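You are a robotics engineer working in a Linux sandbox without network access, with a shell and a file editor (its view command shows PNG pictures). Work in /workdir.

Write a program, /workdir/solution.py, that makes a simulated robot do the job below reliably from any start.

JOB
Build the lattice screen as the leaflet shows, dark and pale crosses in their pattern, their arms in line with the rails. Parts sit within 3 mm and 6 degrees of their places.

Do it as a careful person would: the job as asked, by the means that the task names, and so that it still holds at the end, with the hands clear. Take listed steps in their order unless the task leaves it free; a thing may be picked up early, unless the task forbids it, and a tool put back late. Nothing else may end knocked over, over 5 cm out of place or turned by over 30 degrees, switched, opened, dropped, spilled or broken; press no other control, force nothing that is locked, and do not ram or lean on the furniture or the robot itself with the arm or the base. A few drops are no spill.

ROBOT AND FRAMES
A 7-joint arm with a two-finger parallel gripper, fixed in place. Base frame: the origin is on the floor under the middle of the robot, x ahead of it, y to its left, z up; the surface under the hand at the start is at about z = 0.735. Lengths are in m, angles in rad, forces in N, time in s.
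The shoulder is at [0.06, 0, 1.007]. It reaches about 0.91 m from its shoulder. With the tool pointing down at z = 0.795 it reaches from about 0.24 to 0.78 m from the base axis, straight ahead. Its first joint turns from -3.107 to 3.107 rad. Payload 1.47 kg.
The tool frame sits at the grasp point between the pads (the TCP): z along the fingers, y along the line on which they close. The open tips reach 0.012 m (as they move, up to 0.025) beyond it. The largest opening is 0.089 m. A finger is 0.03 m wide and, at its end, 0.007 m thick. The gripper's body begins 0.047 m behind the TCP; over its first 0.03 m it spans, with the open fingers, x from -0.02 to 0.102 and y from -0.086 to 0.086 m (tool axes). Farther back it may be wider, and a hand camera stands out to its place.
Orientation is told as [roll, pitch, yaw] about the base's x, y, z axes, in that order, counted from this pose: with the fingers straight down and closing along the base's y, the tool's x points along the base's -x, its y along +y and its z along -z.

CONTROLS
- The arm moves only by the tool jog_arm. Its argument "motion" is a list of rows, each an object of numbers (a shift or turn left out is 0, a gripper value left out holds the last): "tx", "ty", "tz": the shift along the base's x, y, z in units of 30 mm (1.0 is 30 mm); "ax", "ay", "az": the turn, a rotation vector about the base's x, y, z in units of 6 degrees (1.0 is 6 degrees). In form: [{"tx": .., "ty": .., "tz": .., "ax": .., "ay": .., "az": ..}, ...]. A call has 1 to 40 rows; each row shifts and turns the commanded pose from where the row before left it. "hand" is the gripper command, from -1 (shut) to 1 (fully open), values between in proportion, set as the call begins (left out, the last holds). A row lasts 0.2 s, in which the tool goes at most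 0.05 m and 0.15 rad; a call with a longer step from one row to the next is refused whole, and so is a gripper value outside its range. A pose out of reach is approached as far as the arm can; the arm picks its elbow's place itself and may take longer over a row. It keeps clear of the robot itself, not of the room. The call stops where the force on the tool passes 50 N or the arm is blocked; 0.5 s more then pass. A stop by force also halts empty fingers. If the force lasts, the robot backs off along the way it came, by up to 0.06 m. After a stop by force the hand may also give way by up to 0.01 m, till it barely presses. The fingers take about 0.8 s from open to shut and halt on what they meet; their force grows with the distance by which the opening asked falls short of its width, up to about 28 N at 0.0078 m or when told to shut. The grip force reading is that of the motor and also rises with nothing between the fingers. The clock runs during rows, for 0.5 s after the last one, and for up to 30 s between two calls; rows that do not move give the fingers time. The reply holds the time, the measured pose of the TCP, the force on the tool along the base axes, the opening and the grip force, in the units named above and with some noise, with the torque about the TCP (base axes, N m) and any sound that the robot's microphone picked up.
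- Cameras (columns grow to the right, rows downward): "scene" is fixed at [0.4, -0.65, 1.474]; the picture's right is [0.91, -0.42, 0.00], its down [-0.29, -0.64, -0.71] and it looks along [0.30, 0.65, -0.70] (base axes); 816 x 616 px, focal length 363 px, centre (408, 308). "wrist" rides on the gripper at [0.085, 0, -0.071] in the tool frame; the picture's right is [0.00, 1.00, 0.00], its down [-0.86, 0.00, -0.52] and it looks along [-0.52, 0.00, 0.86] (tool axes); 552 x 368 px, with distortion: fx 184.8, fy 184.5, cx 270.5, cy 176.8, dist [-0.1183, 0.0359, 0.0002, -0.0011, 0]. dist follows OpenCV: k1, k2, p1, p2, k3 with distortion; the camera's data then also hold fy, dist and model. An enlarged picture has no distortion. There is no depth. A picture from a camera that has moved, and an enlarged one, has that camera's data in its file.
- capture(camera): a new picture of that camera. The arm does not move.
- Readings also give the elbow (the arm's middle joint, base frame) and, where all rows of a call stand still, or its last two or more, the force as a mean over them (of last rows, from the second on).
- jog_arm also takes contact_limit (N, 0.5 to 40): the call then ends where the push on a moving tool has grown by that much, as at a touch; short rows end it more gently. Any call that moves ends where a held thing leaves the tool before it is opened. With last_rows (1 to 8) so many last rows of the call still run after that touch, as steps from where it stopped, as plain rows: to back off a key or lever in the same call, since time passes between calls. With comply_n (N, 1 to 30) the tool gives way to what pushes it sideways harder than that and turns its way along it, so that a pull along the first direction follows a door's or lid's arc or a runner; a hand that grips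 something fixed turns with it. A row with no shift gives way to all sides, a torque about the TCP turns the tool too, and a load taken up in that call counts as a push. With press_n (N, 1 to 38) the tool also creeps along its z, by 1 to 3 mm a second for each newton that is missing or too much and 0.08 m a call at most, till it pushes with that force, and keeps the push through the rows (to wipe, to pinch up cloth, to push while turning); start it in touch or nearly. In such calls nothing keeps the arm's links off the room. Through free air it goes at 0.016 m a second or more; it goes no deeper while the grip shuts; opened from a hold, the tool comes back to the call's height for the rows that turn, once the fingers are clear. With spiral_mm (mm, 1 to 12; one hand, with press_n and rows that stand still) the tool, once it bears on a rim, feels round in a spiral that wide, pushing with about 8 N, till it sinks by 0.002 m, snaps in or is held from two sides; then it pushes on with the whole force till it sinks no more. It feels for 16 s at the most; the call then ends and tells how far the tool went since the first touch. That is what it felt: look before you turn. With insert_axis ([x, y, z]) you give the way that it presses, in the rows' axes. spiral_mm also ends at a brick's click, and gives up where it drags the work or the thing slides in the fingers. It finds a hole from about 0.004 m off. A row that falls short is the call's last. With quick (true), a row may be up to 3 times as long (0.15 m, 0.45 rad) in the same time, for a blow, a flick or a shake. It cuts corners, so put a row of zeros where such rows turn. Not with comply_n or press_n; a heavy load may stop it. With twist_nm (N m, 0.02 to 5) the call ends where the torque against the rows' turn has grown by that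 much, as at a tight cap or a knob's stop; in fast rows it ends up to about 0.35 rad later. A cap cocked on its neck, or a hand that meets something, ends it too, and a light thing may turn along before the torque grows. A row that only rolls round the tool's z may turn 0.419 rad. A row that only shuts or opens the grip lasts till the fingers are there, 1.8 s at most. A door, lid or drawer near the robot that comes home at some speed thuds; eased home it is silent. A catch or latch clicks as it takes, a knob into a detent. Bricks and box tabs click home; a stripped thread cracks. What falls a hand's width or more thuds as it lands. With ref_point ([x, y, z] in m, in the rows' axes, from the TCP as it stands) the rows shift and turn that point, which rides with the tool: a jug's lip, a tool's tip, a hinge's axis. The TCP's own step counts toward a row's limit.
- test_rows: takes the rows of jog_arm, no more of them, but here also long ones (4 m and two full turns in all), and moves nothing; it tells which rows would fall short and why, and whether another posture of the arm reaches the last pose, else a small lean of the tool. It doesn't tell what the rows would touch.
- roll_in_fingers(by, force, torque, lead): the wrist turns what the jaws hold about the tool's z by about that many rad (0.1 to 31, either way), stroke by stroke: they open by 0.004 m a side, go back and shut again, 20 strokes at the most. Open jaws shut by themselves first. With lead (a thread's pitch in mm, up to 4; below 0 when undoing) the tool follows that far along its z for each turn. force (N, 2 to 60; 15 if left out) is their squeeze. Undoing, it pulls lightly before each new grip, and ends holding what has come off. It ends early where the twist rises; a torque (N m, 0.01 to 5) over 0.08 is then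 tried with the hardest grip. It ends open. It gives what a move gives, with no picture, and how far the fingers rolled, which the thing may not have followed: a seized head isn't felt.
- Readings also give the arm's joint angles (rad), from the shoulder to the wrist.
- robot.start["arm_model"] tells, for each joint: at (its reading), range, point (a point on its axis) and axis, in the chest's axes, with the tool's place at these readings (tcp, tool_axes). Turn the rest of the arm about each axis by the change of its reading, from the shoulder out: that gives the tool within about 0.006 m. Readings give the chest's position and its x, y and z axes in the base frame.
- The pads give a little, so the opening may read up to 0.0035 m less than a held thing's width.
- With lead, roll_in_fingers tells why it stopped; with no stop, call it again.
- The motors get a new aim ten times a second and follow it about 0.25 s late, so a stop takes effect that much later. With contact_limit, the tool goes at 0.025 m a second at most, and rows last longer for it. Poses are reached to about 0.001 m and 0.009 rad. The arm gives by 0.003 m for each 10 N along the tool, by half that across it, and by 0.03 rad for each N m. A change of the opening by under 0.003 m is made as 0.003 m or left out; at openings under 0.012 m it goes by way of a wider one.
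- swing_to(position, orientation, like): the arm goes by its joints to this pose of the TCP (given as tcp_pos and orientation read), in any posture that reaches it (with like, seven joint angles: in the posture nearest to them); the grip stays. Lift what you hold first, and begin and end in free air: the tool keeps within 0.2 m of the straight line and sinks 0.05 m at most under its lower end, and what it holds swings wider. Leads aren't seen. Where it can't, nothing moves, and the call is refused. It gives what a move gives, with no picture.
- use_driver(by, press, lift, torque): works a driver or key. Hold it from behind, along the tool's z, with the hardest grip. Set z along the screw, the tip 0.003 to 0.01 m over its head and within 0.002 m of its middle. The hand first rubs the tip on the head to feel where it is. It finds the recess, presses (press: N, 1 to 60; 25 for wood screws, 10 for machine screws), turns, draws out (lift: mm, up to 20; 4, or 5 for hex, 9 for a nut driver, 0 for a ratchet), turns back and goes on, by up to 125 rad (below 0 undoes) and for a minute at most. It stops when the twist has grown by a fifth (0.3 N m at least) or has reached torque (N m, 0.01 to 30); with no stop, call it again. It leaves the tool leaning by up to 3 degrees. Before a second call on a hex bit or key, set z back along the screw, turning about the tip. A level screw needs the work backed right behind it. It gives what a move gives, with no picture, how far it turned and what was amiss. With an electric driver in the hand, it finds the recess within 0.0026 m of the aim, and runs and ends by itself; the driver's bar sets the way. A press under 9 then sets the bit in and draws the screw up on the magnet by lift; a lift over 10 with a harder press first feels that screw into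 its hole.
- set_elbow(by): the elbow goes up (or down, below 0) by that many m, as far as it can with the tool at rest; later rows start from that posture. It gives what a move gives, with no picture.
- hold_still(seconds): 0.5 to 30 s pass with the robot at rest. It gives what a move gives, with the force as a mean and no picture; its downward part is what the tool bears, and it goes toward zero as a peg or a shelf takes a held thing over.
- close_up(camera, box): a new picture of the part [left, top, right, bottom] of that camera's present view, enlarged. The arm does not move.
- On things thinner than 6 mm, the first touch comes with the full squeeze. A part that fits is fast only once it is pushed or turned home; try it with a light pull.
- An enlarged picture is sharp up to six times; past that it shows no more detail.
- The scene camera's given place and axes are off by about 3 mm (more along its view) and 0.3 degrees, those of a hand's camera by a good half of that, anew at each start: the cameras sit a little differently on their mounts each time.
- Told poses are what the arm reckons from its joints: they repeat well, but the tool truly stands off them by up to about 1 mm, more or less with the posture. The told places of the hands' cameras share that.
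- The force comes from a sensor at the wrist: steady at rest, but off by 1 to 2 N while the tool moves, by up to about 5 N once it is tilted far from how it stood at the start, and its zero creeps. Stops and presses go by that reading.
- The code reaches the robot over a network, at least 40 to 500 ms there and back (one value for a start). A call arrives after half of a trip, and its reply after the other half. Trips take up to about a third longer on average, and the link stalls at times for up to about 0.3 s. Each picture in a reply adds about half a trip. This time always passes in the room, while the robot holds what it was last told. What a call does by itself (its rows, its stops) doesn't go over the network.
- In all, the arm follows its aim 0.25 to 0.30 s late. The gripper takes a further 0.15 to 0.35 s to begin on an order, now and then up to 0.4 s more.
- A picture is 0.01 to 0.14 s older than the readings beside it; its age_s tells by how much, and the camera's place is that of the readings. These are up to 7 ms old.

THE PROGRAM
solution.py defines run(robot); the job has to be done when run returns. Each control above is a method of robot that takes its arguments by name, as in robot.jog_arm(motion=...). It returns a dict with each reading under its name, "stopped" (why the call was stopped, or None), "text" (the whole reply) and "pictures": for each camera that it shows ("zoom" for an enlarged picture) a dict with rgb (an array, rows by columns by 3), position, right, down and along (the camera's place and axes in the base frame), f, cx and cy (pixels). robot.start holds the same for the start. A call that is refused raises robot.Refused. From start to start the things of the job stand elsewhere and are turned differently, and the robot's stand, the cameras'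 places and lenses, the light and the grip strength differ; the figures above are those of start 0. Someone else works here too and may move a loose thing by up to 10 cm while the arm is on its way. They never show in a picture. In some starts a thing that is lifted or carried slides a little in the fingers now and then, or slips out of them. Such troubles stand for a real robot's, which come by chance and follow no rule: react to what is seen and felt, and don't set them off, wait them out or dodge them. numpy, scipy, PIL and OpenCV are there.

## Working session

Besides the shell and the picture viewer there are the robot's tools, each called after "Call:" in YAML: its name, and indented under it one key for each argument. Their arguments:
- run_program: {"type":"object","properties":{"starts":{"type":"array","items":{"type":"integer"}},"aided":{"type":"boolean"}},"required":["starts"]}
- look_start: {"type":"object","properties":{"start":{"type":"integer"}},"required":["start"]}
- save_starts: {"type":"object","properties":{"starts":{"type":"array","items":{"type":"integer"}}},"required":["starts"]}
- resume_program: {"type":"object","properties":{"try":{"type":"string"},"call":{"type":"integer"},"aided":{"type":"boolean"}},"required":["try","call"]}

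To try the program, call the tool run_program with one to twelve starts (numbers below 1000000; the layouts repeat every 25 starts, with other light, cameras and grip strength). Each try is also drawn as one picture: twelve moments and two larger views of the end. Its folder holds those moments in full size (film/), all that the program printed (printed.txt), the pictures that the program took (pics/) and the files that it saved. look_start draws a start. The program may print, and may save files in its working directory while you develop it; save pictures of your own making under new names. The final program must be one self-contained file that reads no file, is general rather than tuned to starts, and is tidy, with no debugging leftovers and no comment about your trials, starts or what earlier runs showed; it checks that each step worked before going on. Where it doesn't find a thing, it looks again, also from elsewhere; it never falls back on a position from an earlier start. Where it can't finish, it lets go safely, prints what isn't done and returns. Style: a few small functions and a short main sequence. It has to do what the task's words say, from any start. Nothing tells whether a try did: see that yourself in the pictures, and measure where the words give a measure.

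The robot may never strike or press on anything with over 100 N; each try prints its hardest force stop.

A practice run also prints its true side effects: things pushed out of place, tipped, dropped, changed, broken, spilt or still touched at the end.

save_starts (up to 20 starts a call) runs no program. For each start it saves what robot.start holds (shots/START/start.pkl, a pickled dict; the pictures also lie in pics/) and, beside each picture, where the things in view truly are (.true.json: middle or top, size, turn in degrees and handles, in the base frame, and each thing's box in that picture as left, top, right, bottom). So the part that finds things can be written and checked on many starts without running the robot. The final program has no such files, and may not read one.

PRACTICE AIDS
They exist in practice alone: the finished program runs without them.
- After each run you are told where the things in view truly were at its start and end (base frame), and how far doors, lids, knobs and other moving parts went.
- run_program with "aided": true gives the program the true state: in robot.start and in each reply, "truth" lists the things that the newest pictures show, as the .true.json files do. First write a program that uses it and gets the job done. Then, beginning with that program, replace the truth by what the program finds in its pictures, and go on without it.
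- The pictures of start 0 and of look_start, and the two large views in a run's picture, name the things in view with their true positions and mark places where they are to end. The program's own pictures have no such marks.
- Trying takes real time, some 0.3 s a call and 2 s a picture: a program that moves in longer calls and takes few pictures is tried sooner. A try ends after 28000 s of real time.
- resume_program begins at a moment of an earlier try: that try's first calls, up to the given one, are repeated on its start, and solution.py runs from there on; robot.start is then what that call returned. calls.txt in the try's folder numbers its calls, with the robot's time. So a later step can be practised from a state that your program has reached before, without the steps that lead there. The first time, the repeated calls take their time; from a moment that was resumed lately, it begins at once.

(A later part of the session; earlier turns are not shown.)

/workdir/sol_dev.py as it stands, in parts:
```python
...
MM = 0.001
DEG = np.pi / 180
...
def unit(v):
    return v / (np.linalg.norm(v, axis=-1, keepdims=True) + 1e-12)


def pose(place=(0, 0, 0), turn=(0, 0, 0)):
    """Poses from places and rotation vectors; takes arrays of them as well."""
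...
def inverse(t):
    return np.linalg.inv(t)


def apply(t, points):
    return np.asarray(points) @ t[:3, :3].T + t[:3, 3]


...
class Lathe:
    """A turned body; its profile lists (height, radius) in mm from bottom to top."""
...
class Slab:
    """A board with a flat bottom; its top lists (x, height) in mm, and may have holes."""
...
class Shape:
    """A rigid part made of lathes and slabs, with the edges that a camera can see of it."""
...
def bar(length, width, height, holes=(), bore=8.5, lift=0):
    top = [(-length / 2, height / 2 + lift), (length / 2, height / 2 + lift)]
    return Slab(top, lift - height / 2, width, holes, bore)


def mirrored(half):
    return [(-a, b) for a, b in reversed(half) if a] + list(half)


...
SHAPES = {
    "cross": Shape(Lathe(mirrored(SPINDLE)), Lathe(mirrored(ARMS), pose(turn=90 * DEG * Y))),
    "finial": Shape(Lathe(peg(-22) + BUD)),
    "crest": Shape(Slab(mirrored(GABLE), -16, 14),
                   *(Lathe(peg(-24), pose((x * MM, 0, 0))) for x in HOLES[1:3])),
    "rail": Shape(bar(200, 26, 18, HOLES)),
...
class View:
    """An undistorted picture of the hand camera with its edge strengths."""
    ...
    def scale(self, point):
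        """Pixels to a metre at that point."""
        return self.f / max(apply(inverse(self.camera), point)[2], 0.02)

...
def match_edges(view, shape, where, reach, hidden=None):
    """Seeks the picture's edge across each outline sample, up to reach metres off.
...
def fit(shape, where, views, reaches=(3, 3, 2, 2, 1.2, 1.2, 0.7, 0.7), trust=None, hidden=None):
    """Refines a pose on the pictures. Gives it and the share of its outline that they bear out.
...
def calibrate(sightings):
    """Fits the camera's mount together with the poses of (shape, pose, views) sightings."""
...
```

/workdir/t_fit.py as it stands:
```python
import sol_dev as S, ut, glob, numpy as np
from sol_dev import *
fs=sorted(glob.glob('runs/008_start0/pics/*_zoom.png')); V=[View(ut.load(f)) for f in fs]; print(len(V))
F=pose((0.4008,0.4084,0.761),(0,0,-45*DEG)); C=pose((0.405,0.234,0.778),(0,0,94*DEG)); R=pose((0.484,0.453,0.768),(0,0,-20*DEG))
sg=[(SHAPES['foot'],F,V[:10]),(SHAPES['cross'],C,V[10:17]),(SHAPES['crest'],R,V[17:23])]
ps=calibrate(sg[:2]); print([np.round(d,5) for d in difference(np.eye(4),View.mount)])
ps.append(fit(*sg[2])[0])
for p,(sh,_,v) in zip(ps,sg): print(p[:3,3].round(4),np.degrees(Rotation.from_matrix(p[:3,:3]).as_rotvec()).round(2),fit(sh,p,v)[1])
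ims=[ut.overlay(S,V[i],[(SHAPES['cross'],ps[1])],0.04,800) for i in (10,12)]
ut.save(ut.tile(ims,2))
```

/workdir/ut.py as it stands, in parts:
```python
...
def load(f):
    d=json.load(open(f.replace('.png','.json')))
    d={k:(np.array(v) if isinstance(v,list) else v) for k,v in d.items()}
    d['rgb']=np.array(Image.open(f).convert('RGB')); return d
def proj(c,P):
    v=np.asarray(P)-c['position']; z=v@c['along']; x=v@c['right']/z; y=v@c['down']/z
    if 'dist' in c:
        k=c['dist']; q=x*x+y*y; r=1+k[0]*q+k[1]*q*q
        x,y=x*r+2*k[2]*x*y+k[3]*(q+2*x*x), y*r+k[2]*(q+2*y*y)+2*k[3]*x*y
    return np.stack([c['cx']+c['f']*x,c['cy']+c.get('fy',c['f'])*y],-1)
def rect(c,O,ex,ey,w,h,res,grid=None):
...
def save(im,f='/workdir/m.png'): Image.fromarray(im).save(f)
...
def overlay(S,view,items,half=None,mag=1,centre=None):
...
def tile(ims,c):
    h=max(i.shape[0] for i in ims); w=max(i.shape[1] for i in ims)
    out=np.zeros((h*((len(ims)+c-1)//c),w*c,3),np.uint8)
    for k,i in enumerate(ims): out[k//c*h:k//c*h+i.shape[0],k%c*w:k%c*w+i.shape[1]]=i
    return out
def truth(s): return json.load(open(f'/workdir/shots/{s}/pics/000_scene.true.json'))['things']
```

View /workdir/m.png

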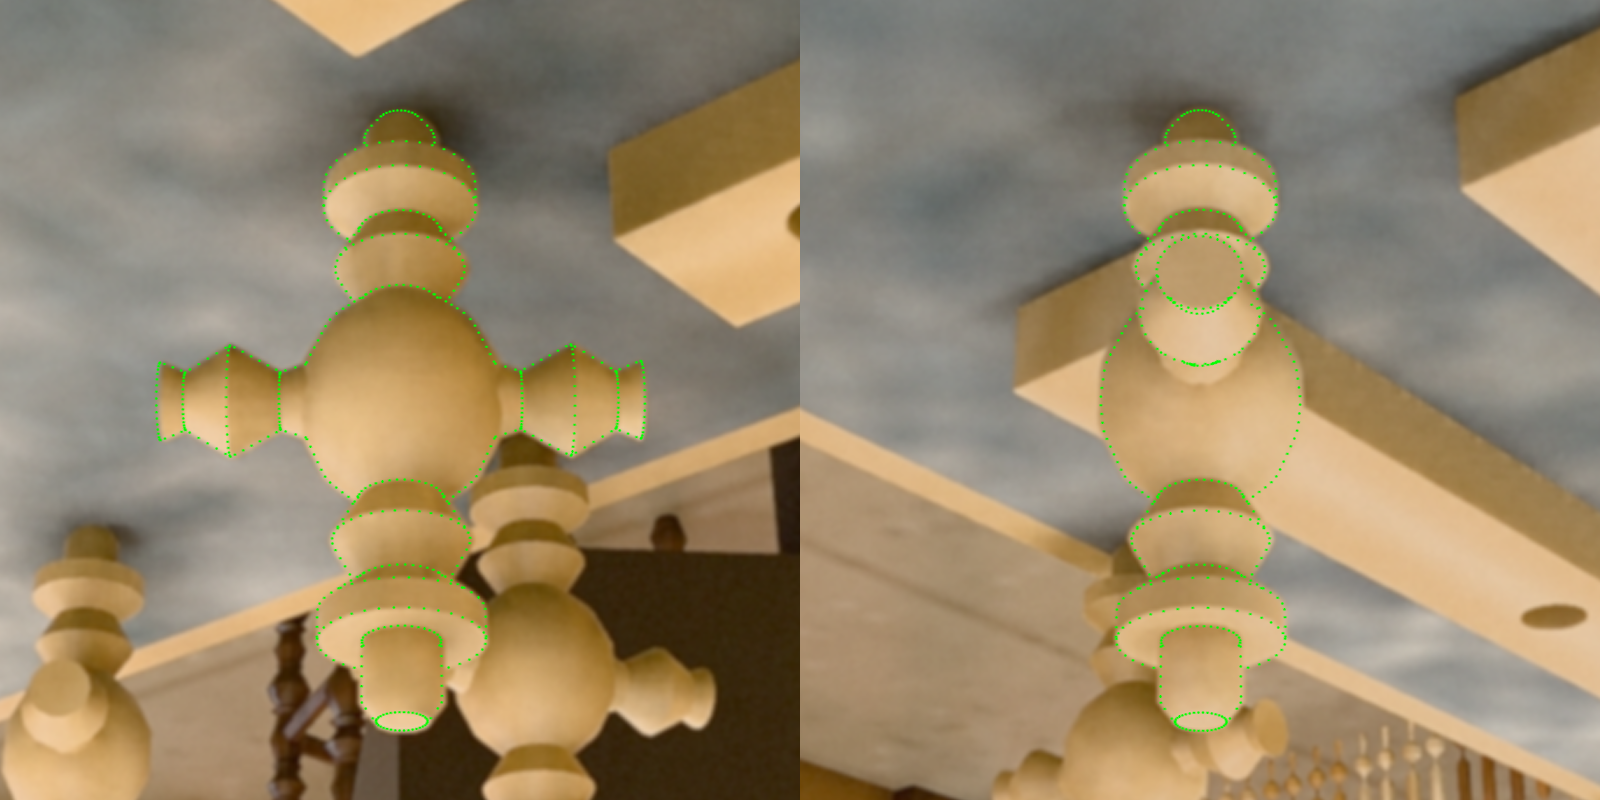

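```bash
cd /workdir; cat >> t_fit.py <<'E'
ims=[ut.overlay(S,V[i],[(SHAPES['foot'],ps[0])],mag=1.5) for i in (6,7)]+[ut.overlay(S,V[i],[(SHAPES['crest'],ps[2])],mag=1.5) for i in (21,22)]
ut.save(ut.tile(ims,2))
E
python3 t_fit.py >/dev/null
```

```text
(no output)
```

View /workdir/m.png

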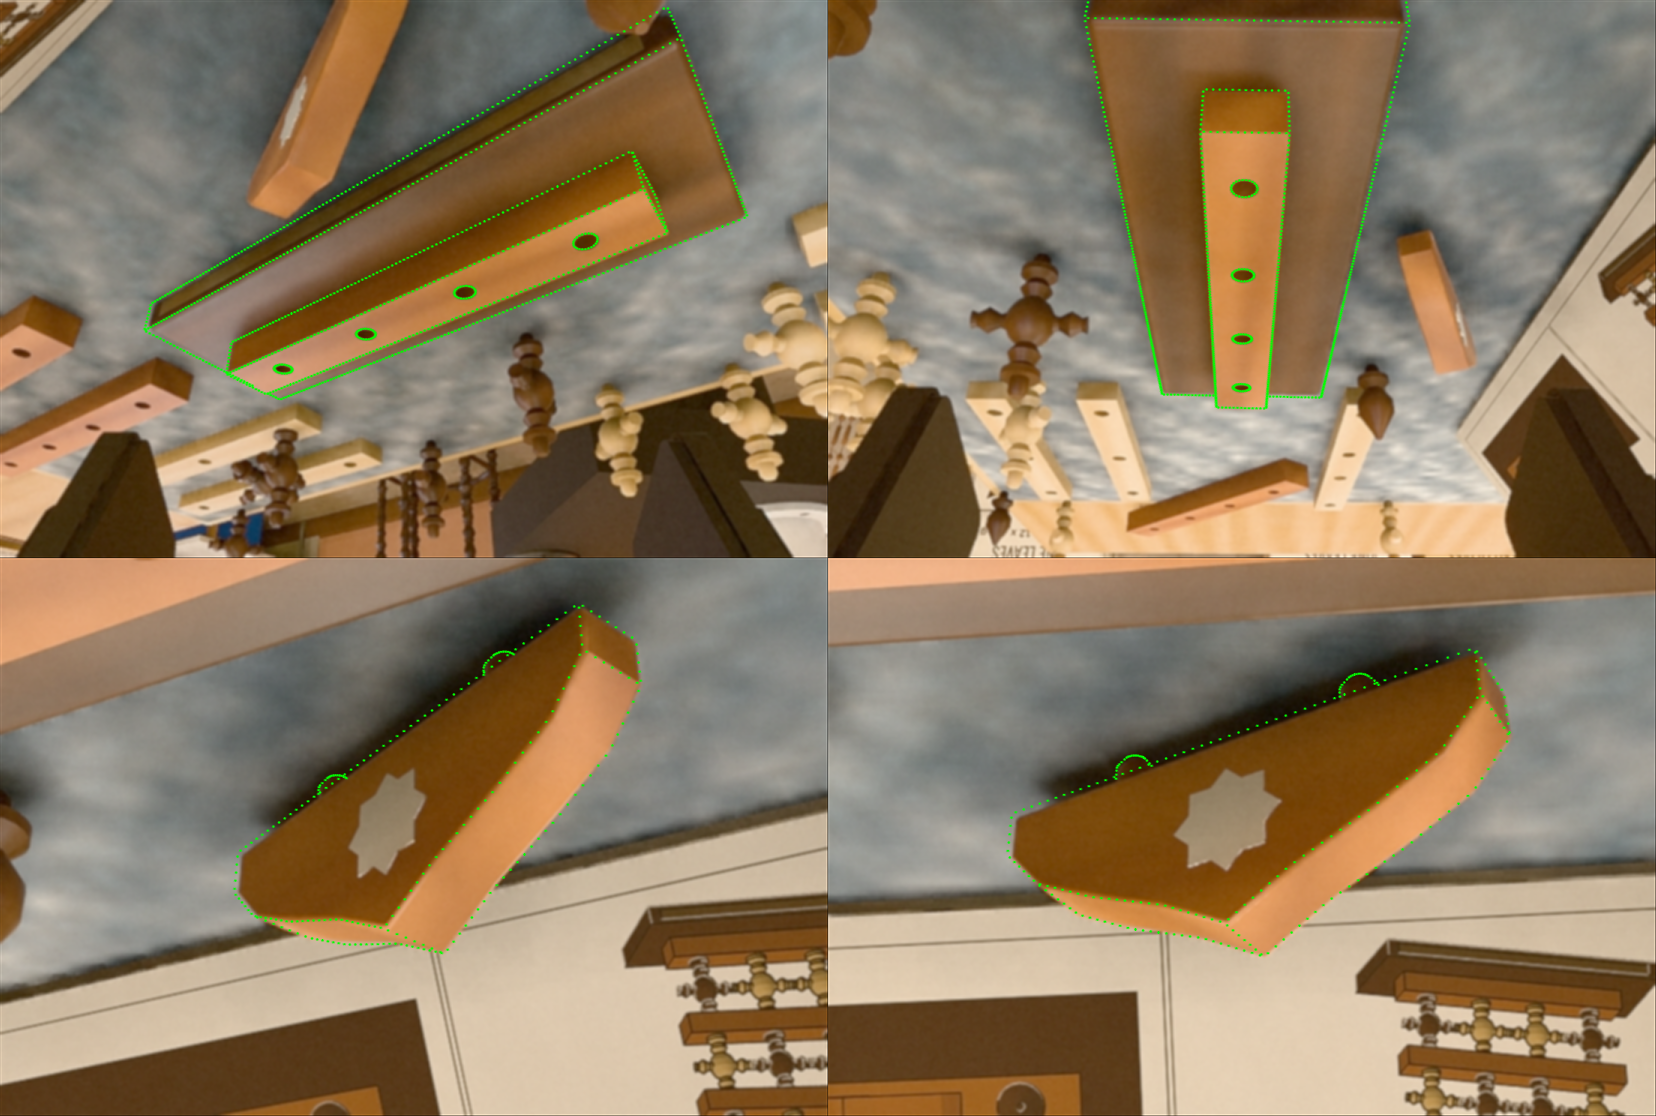

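```bash
cd /workdir; cat > t_star.py <<'E'
import sol_dev as S, ut, glob, numpy as np
from sol_dev import *
ims=[]
for s in (0,2,3,4,5,7):
    t=[t for t in ut.truth(s) if 'crest' in t['name']]
    if not t: continue
    T=pose(t[0]['centre'],(0,0,t[0]['yaw']*DEG)); best={}
    for f in sorted(glob.glob(f'runs/005_start{s}/pics/*_zoom.png'))[:-1]:
        c=ut.load(f); p=ut.proj(c,T[:3,3]); d=apply(inverse(T),c['position'])
        if 30<p[0]<520 and 30<p[1]<340 and (T[:3,3]-c['position'])@c['along']>0:
            sc=abs(unit(d)[1])/np.linalg.norm(d)
            if sc>best.get(d[1]>0,(0,))[0]: best[d[1]>0]=(sc,c)
    for k in (True,False):
        ims.append(ut.overlay(S,View(best[k][1]),[],mag=1)[:1,:1] if 0 else (ut.overlay(S,View(best[k][1]),[(SHAPES['crest'],T)],0.07,250) if k in best else np.zeros((250,250,3),np.uint8)))
ut.save(ut.tile(ims,6))
E
python3 t_star.py
```

```text
(no output)
```

View /workdir/m.png

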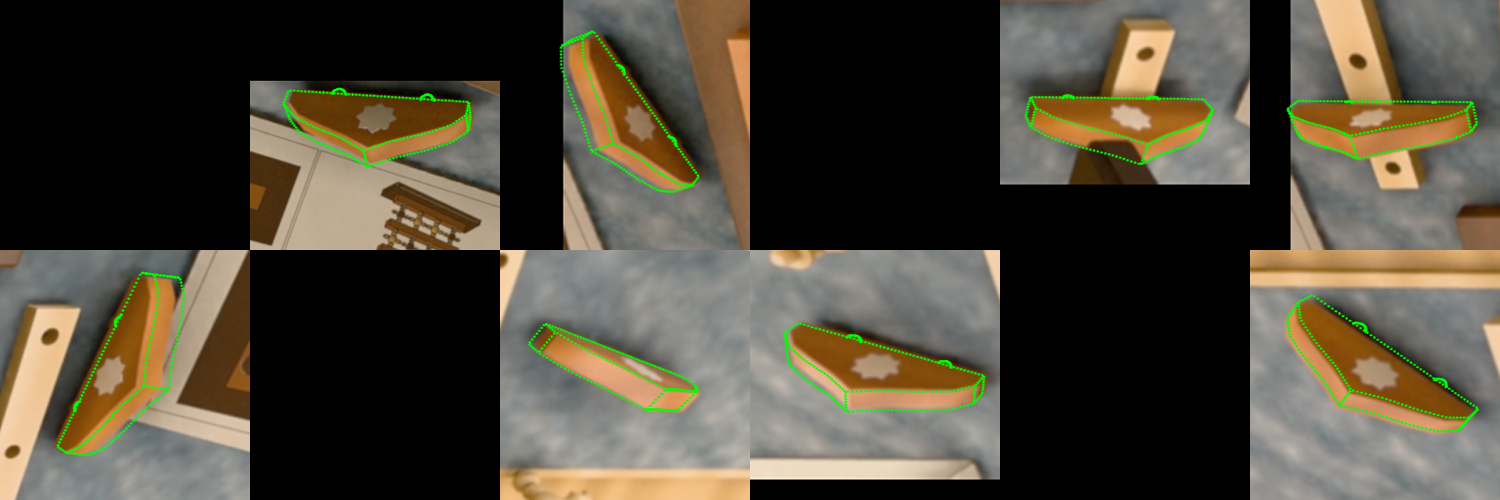

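```bash
cd /workdir; cat > t_shape.py <<'E'
import sol_dev as S, ut, glob, numpy as np, sys
from sol_dev import *
def tune(build,p,sets,steps=(0.4,0.2,0.1),frozen=(),sig=0.3):
    p=np.array(p,float)
    def score(p):
        sh=build(p); a=n=0
        for T,vs in sets:
            for v in vs:
                _,_,o,c=match_edges(v,sh,T,1.2*MM); s=max(sig*MM*v.scale(T[:3,3]),0.7)
                a+=(c*np.exp(-(o/s)**2)).sum(); n+=len(o)
        return a/n
    for st in steps:
        for rep in range(2):
            sh=build(p); sets[:]=[(fit(sh,T,vs,(1.5,1,0.7,0.7))[0],vs) for T,vs in sets]; best=score(p)
            for i in range(len(p)):
                if i in frozen: continue
                for d in (st,-st):
                    q=p.copy(); q[i]+=d; s=score(q)
                    if s>best+2e-4: best,p=s,q; break
        print(st,round(best,3),p.round(2).tolist(),flush=True)
    for T,vs in sets: print(T[:3,3].round(4),np.degrees(Rotation.from_matrix(T[:3,:3]).as_rotvec()).round(2))
    return p
fs=sorted(glob.glob('runs/008_start0/pics/*_zoom.png')); V=[View(ut.load(f)) for f in fs]
F=pose((0.4008,0.4084,0.761),(0,0,-45*DEG)); C=pose((0.405,0.234,0.778),(0,0,94*DEG)); R=pose((0.484,0.453,0.768),(0,0,-20*DEG))
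F,C=calibrate([(SHAPES['foot'],F,V[:10]),(SHAPES['cross'],C,V[10:17])])
if __name__=='__main__':
  if sys.argv[1]=='a':
    def cross(p):
        sp=[(0,p[0]),(p[1],p[2]),(p[3],p[4]),(p[5],p[6]),(p[7],p[8]),(p[9],p[10]),(p[11],p[12]),(p[13],p[12]),(p[13]+.001,p[14]),(p[15],p[14]),(p[16],p[17])]
        ar=[(9,p[18]),(p[19],p[20]),(p[21],p[22]),(p[23],p[24]),(p[25],p[26])]
        return Shape(Lathe(mirrored(sp)),Lathe(mirrored(ar),pose(turn=90*DEG*Y)))
    tune(cross,[10,3,9.7,7.5,7.8,11,4.2,15.5,6.7,20,4.3,23,8,26,3.75,32,34,2.4,3.8,12,2.9,17,5.6,21.5,2.9,24,3.9],[(C,V[10:17])],(0.3,0.15))
  else:
    tune(lambda p:Shape(bar(p[0],p[1],p[2],lift=-1-p[2]/2),bar(p[3],p[4],18,(-p[5],-p[6],p[6],p[5]),p[7],lift=8)),[250,90,16,200,26,75,25,8.5],[(F,V[:12])],(1,0.4,0.15))
    tune(lambda p:Shape(Slab(mirrored([(0,p[0]),(p[1],p[2]),(p[3],p[4]),(p[5],p[6]),(p[7],p[8])]),-16,p[9])),[24,13,16.5,29,10,42,3,50,-6,14],[(R,V[17:23])],(0.5,0.2))
    P=F[:3,3]; u=unit(X-Y); v=unit(X+Y)
    ims=[]
    for i,(du,dv) in ((24,(0.24,-0.12)),(26,(0.255,0.075))):
        c=ut.load(fs[i]); ims.append(ut.rect(c,(P+du*u+dv*v)*[1,1,0]+[0,0,0.756],u,v,0.26,0.13,0.0002,0.01))
    ut.save(np.vstack(ims))
E
(python3 t_shape.py a > a.txt &) ; python3 t_shape.py b; sleep 20; cat a.txt
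```

```text
1 0.635 [249.0, 89.0, 15.0, 200.0, 26.0, 75.0, 25.0, 8.5]
0.4 0.651 [248.2, 88.6, 15.0, 200.0, 26.0, 75.0, 25.0, 8.5]
0.15 0.658 [247.9, 88.75, 14.85, 200.0, 26.0, 75.0, 25.0, 8.35]
[0.4007 0.4084 0.7606] [  0.56  -0.18 -45.04]
0.5 0.673 [23.5, 12.5, 16.0, 28.0, 9.5, 41.5, 3.0, 50.0, -6.5, 13.5]
0.2 0.687 [23.7, 12.5, 16.0, 27.6, 9.5, 41.5, 3.0, 50.0, -6.5, 13.5]
[0.4836 0.4527 0.7679] [  0.07   0.11 -20.21]
0.3 0.661 [10.3, 3.6, 10.0, 7.8, 7.8, 11.0, 4.2, 15.5, 7.0, 20.0, 4.3, 23.0, 8.0, 26.0, 4.05, 32.0, 34.0, 2.7, 4.1, 12.0, 2.9, 17.0, 5.9, 21.5, 2.9, 24.0, 3.9]
0.15 0.669 [10.3, 3.6, 10.0, 7.8, 7.8, 11.0, 4.05, 15.5, 7.0, 20.0, 4.45, 23.0, 8.0, 26.0, 4.05, 32.0, 34.0, 2.7, 4.1, 12.0, 2.9, 17.0, 5.75, 21.5, 2.9, 24.0, 3.9]
[0.405  0.2342 0.7778] [-3.000e-02  2.000e-02  9.443e+01]
```

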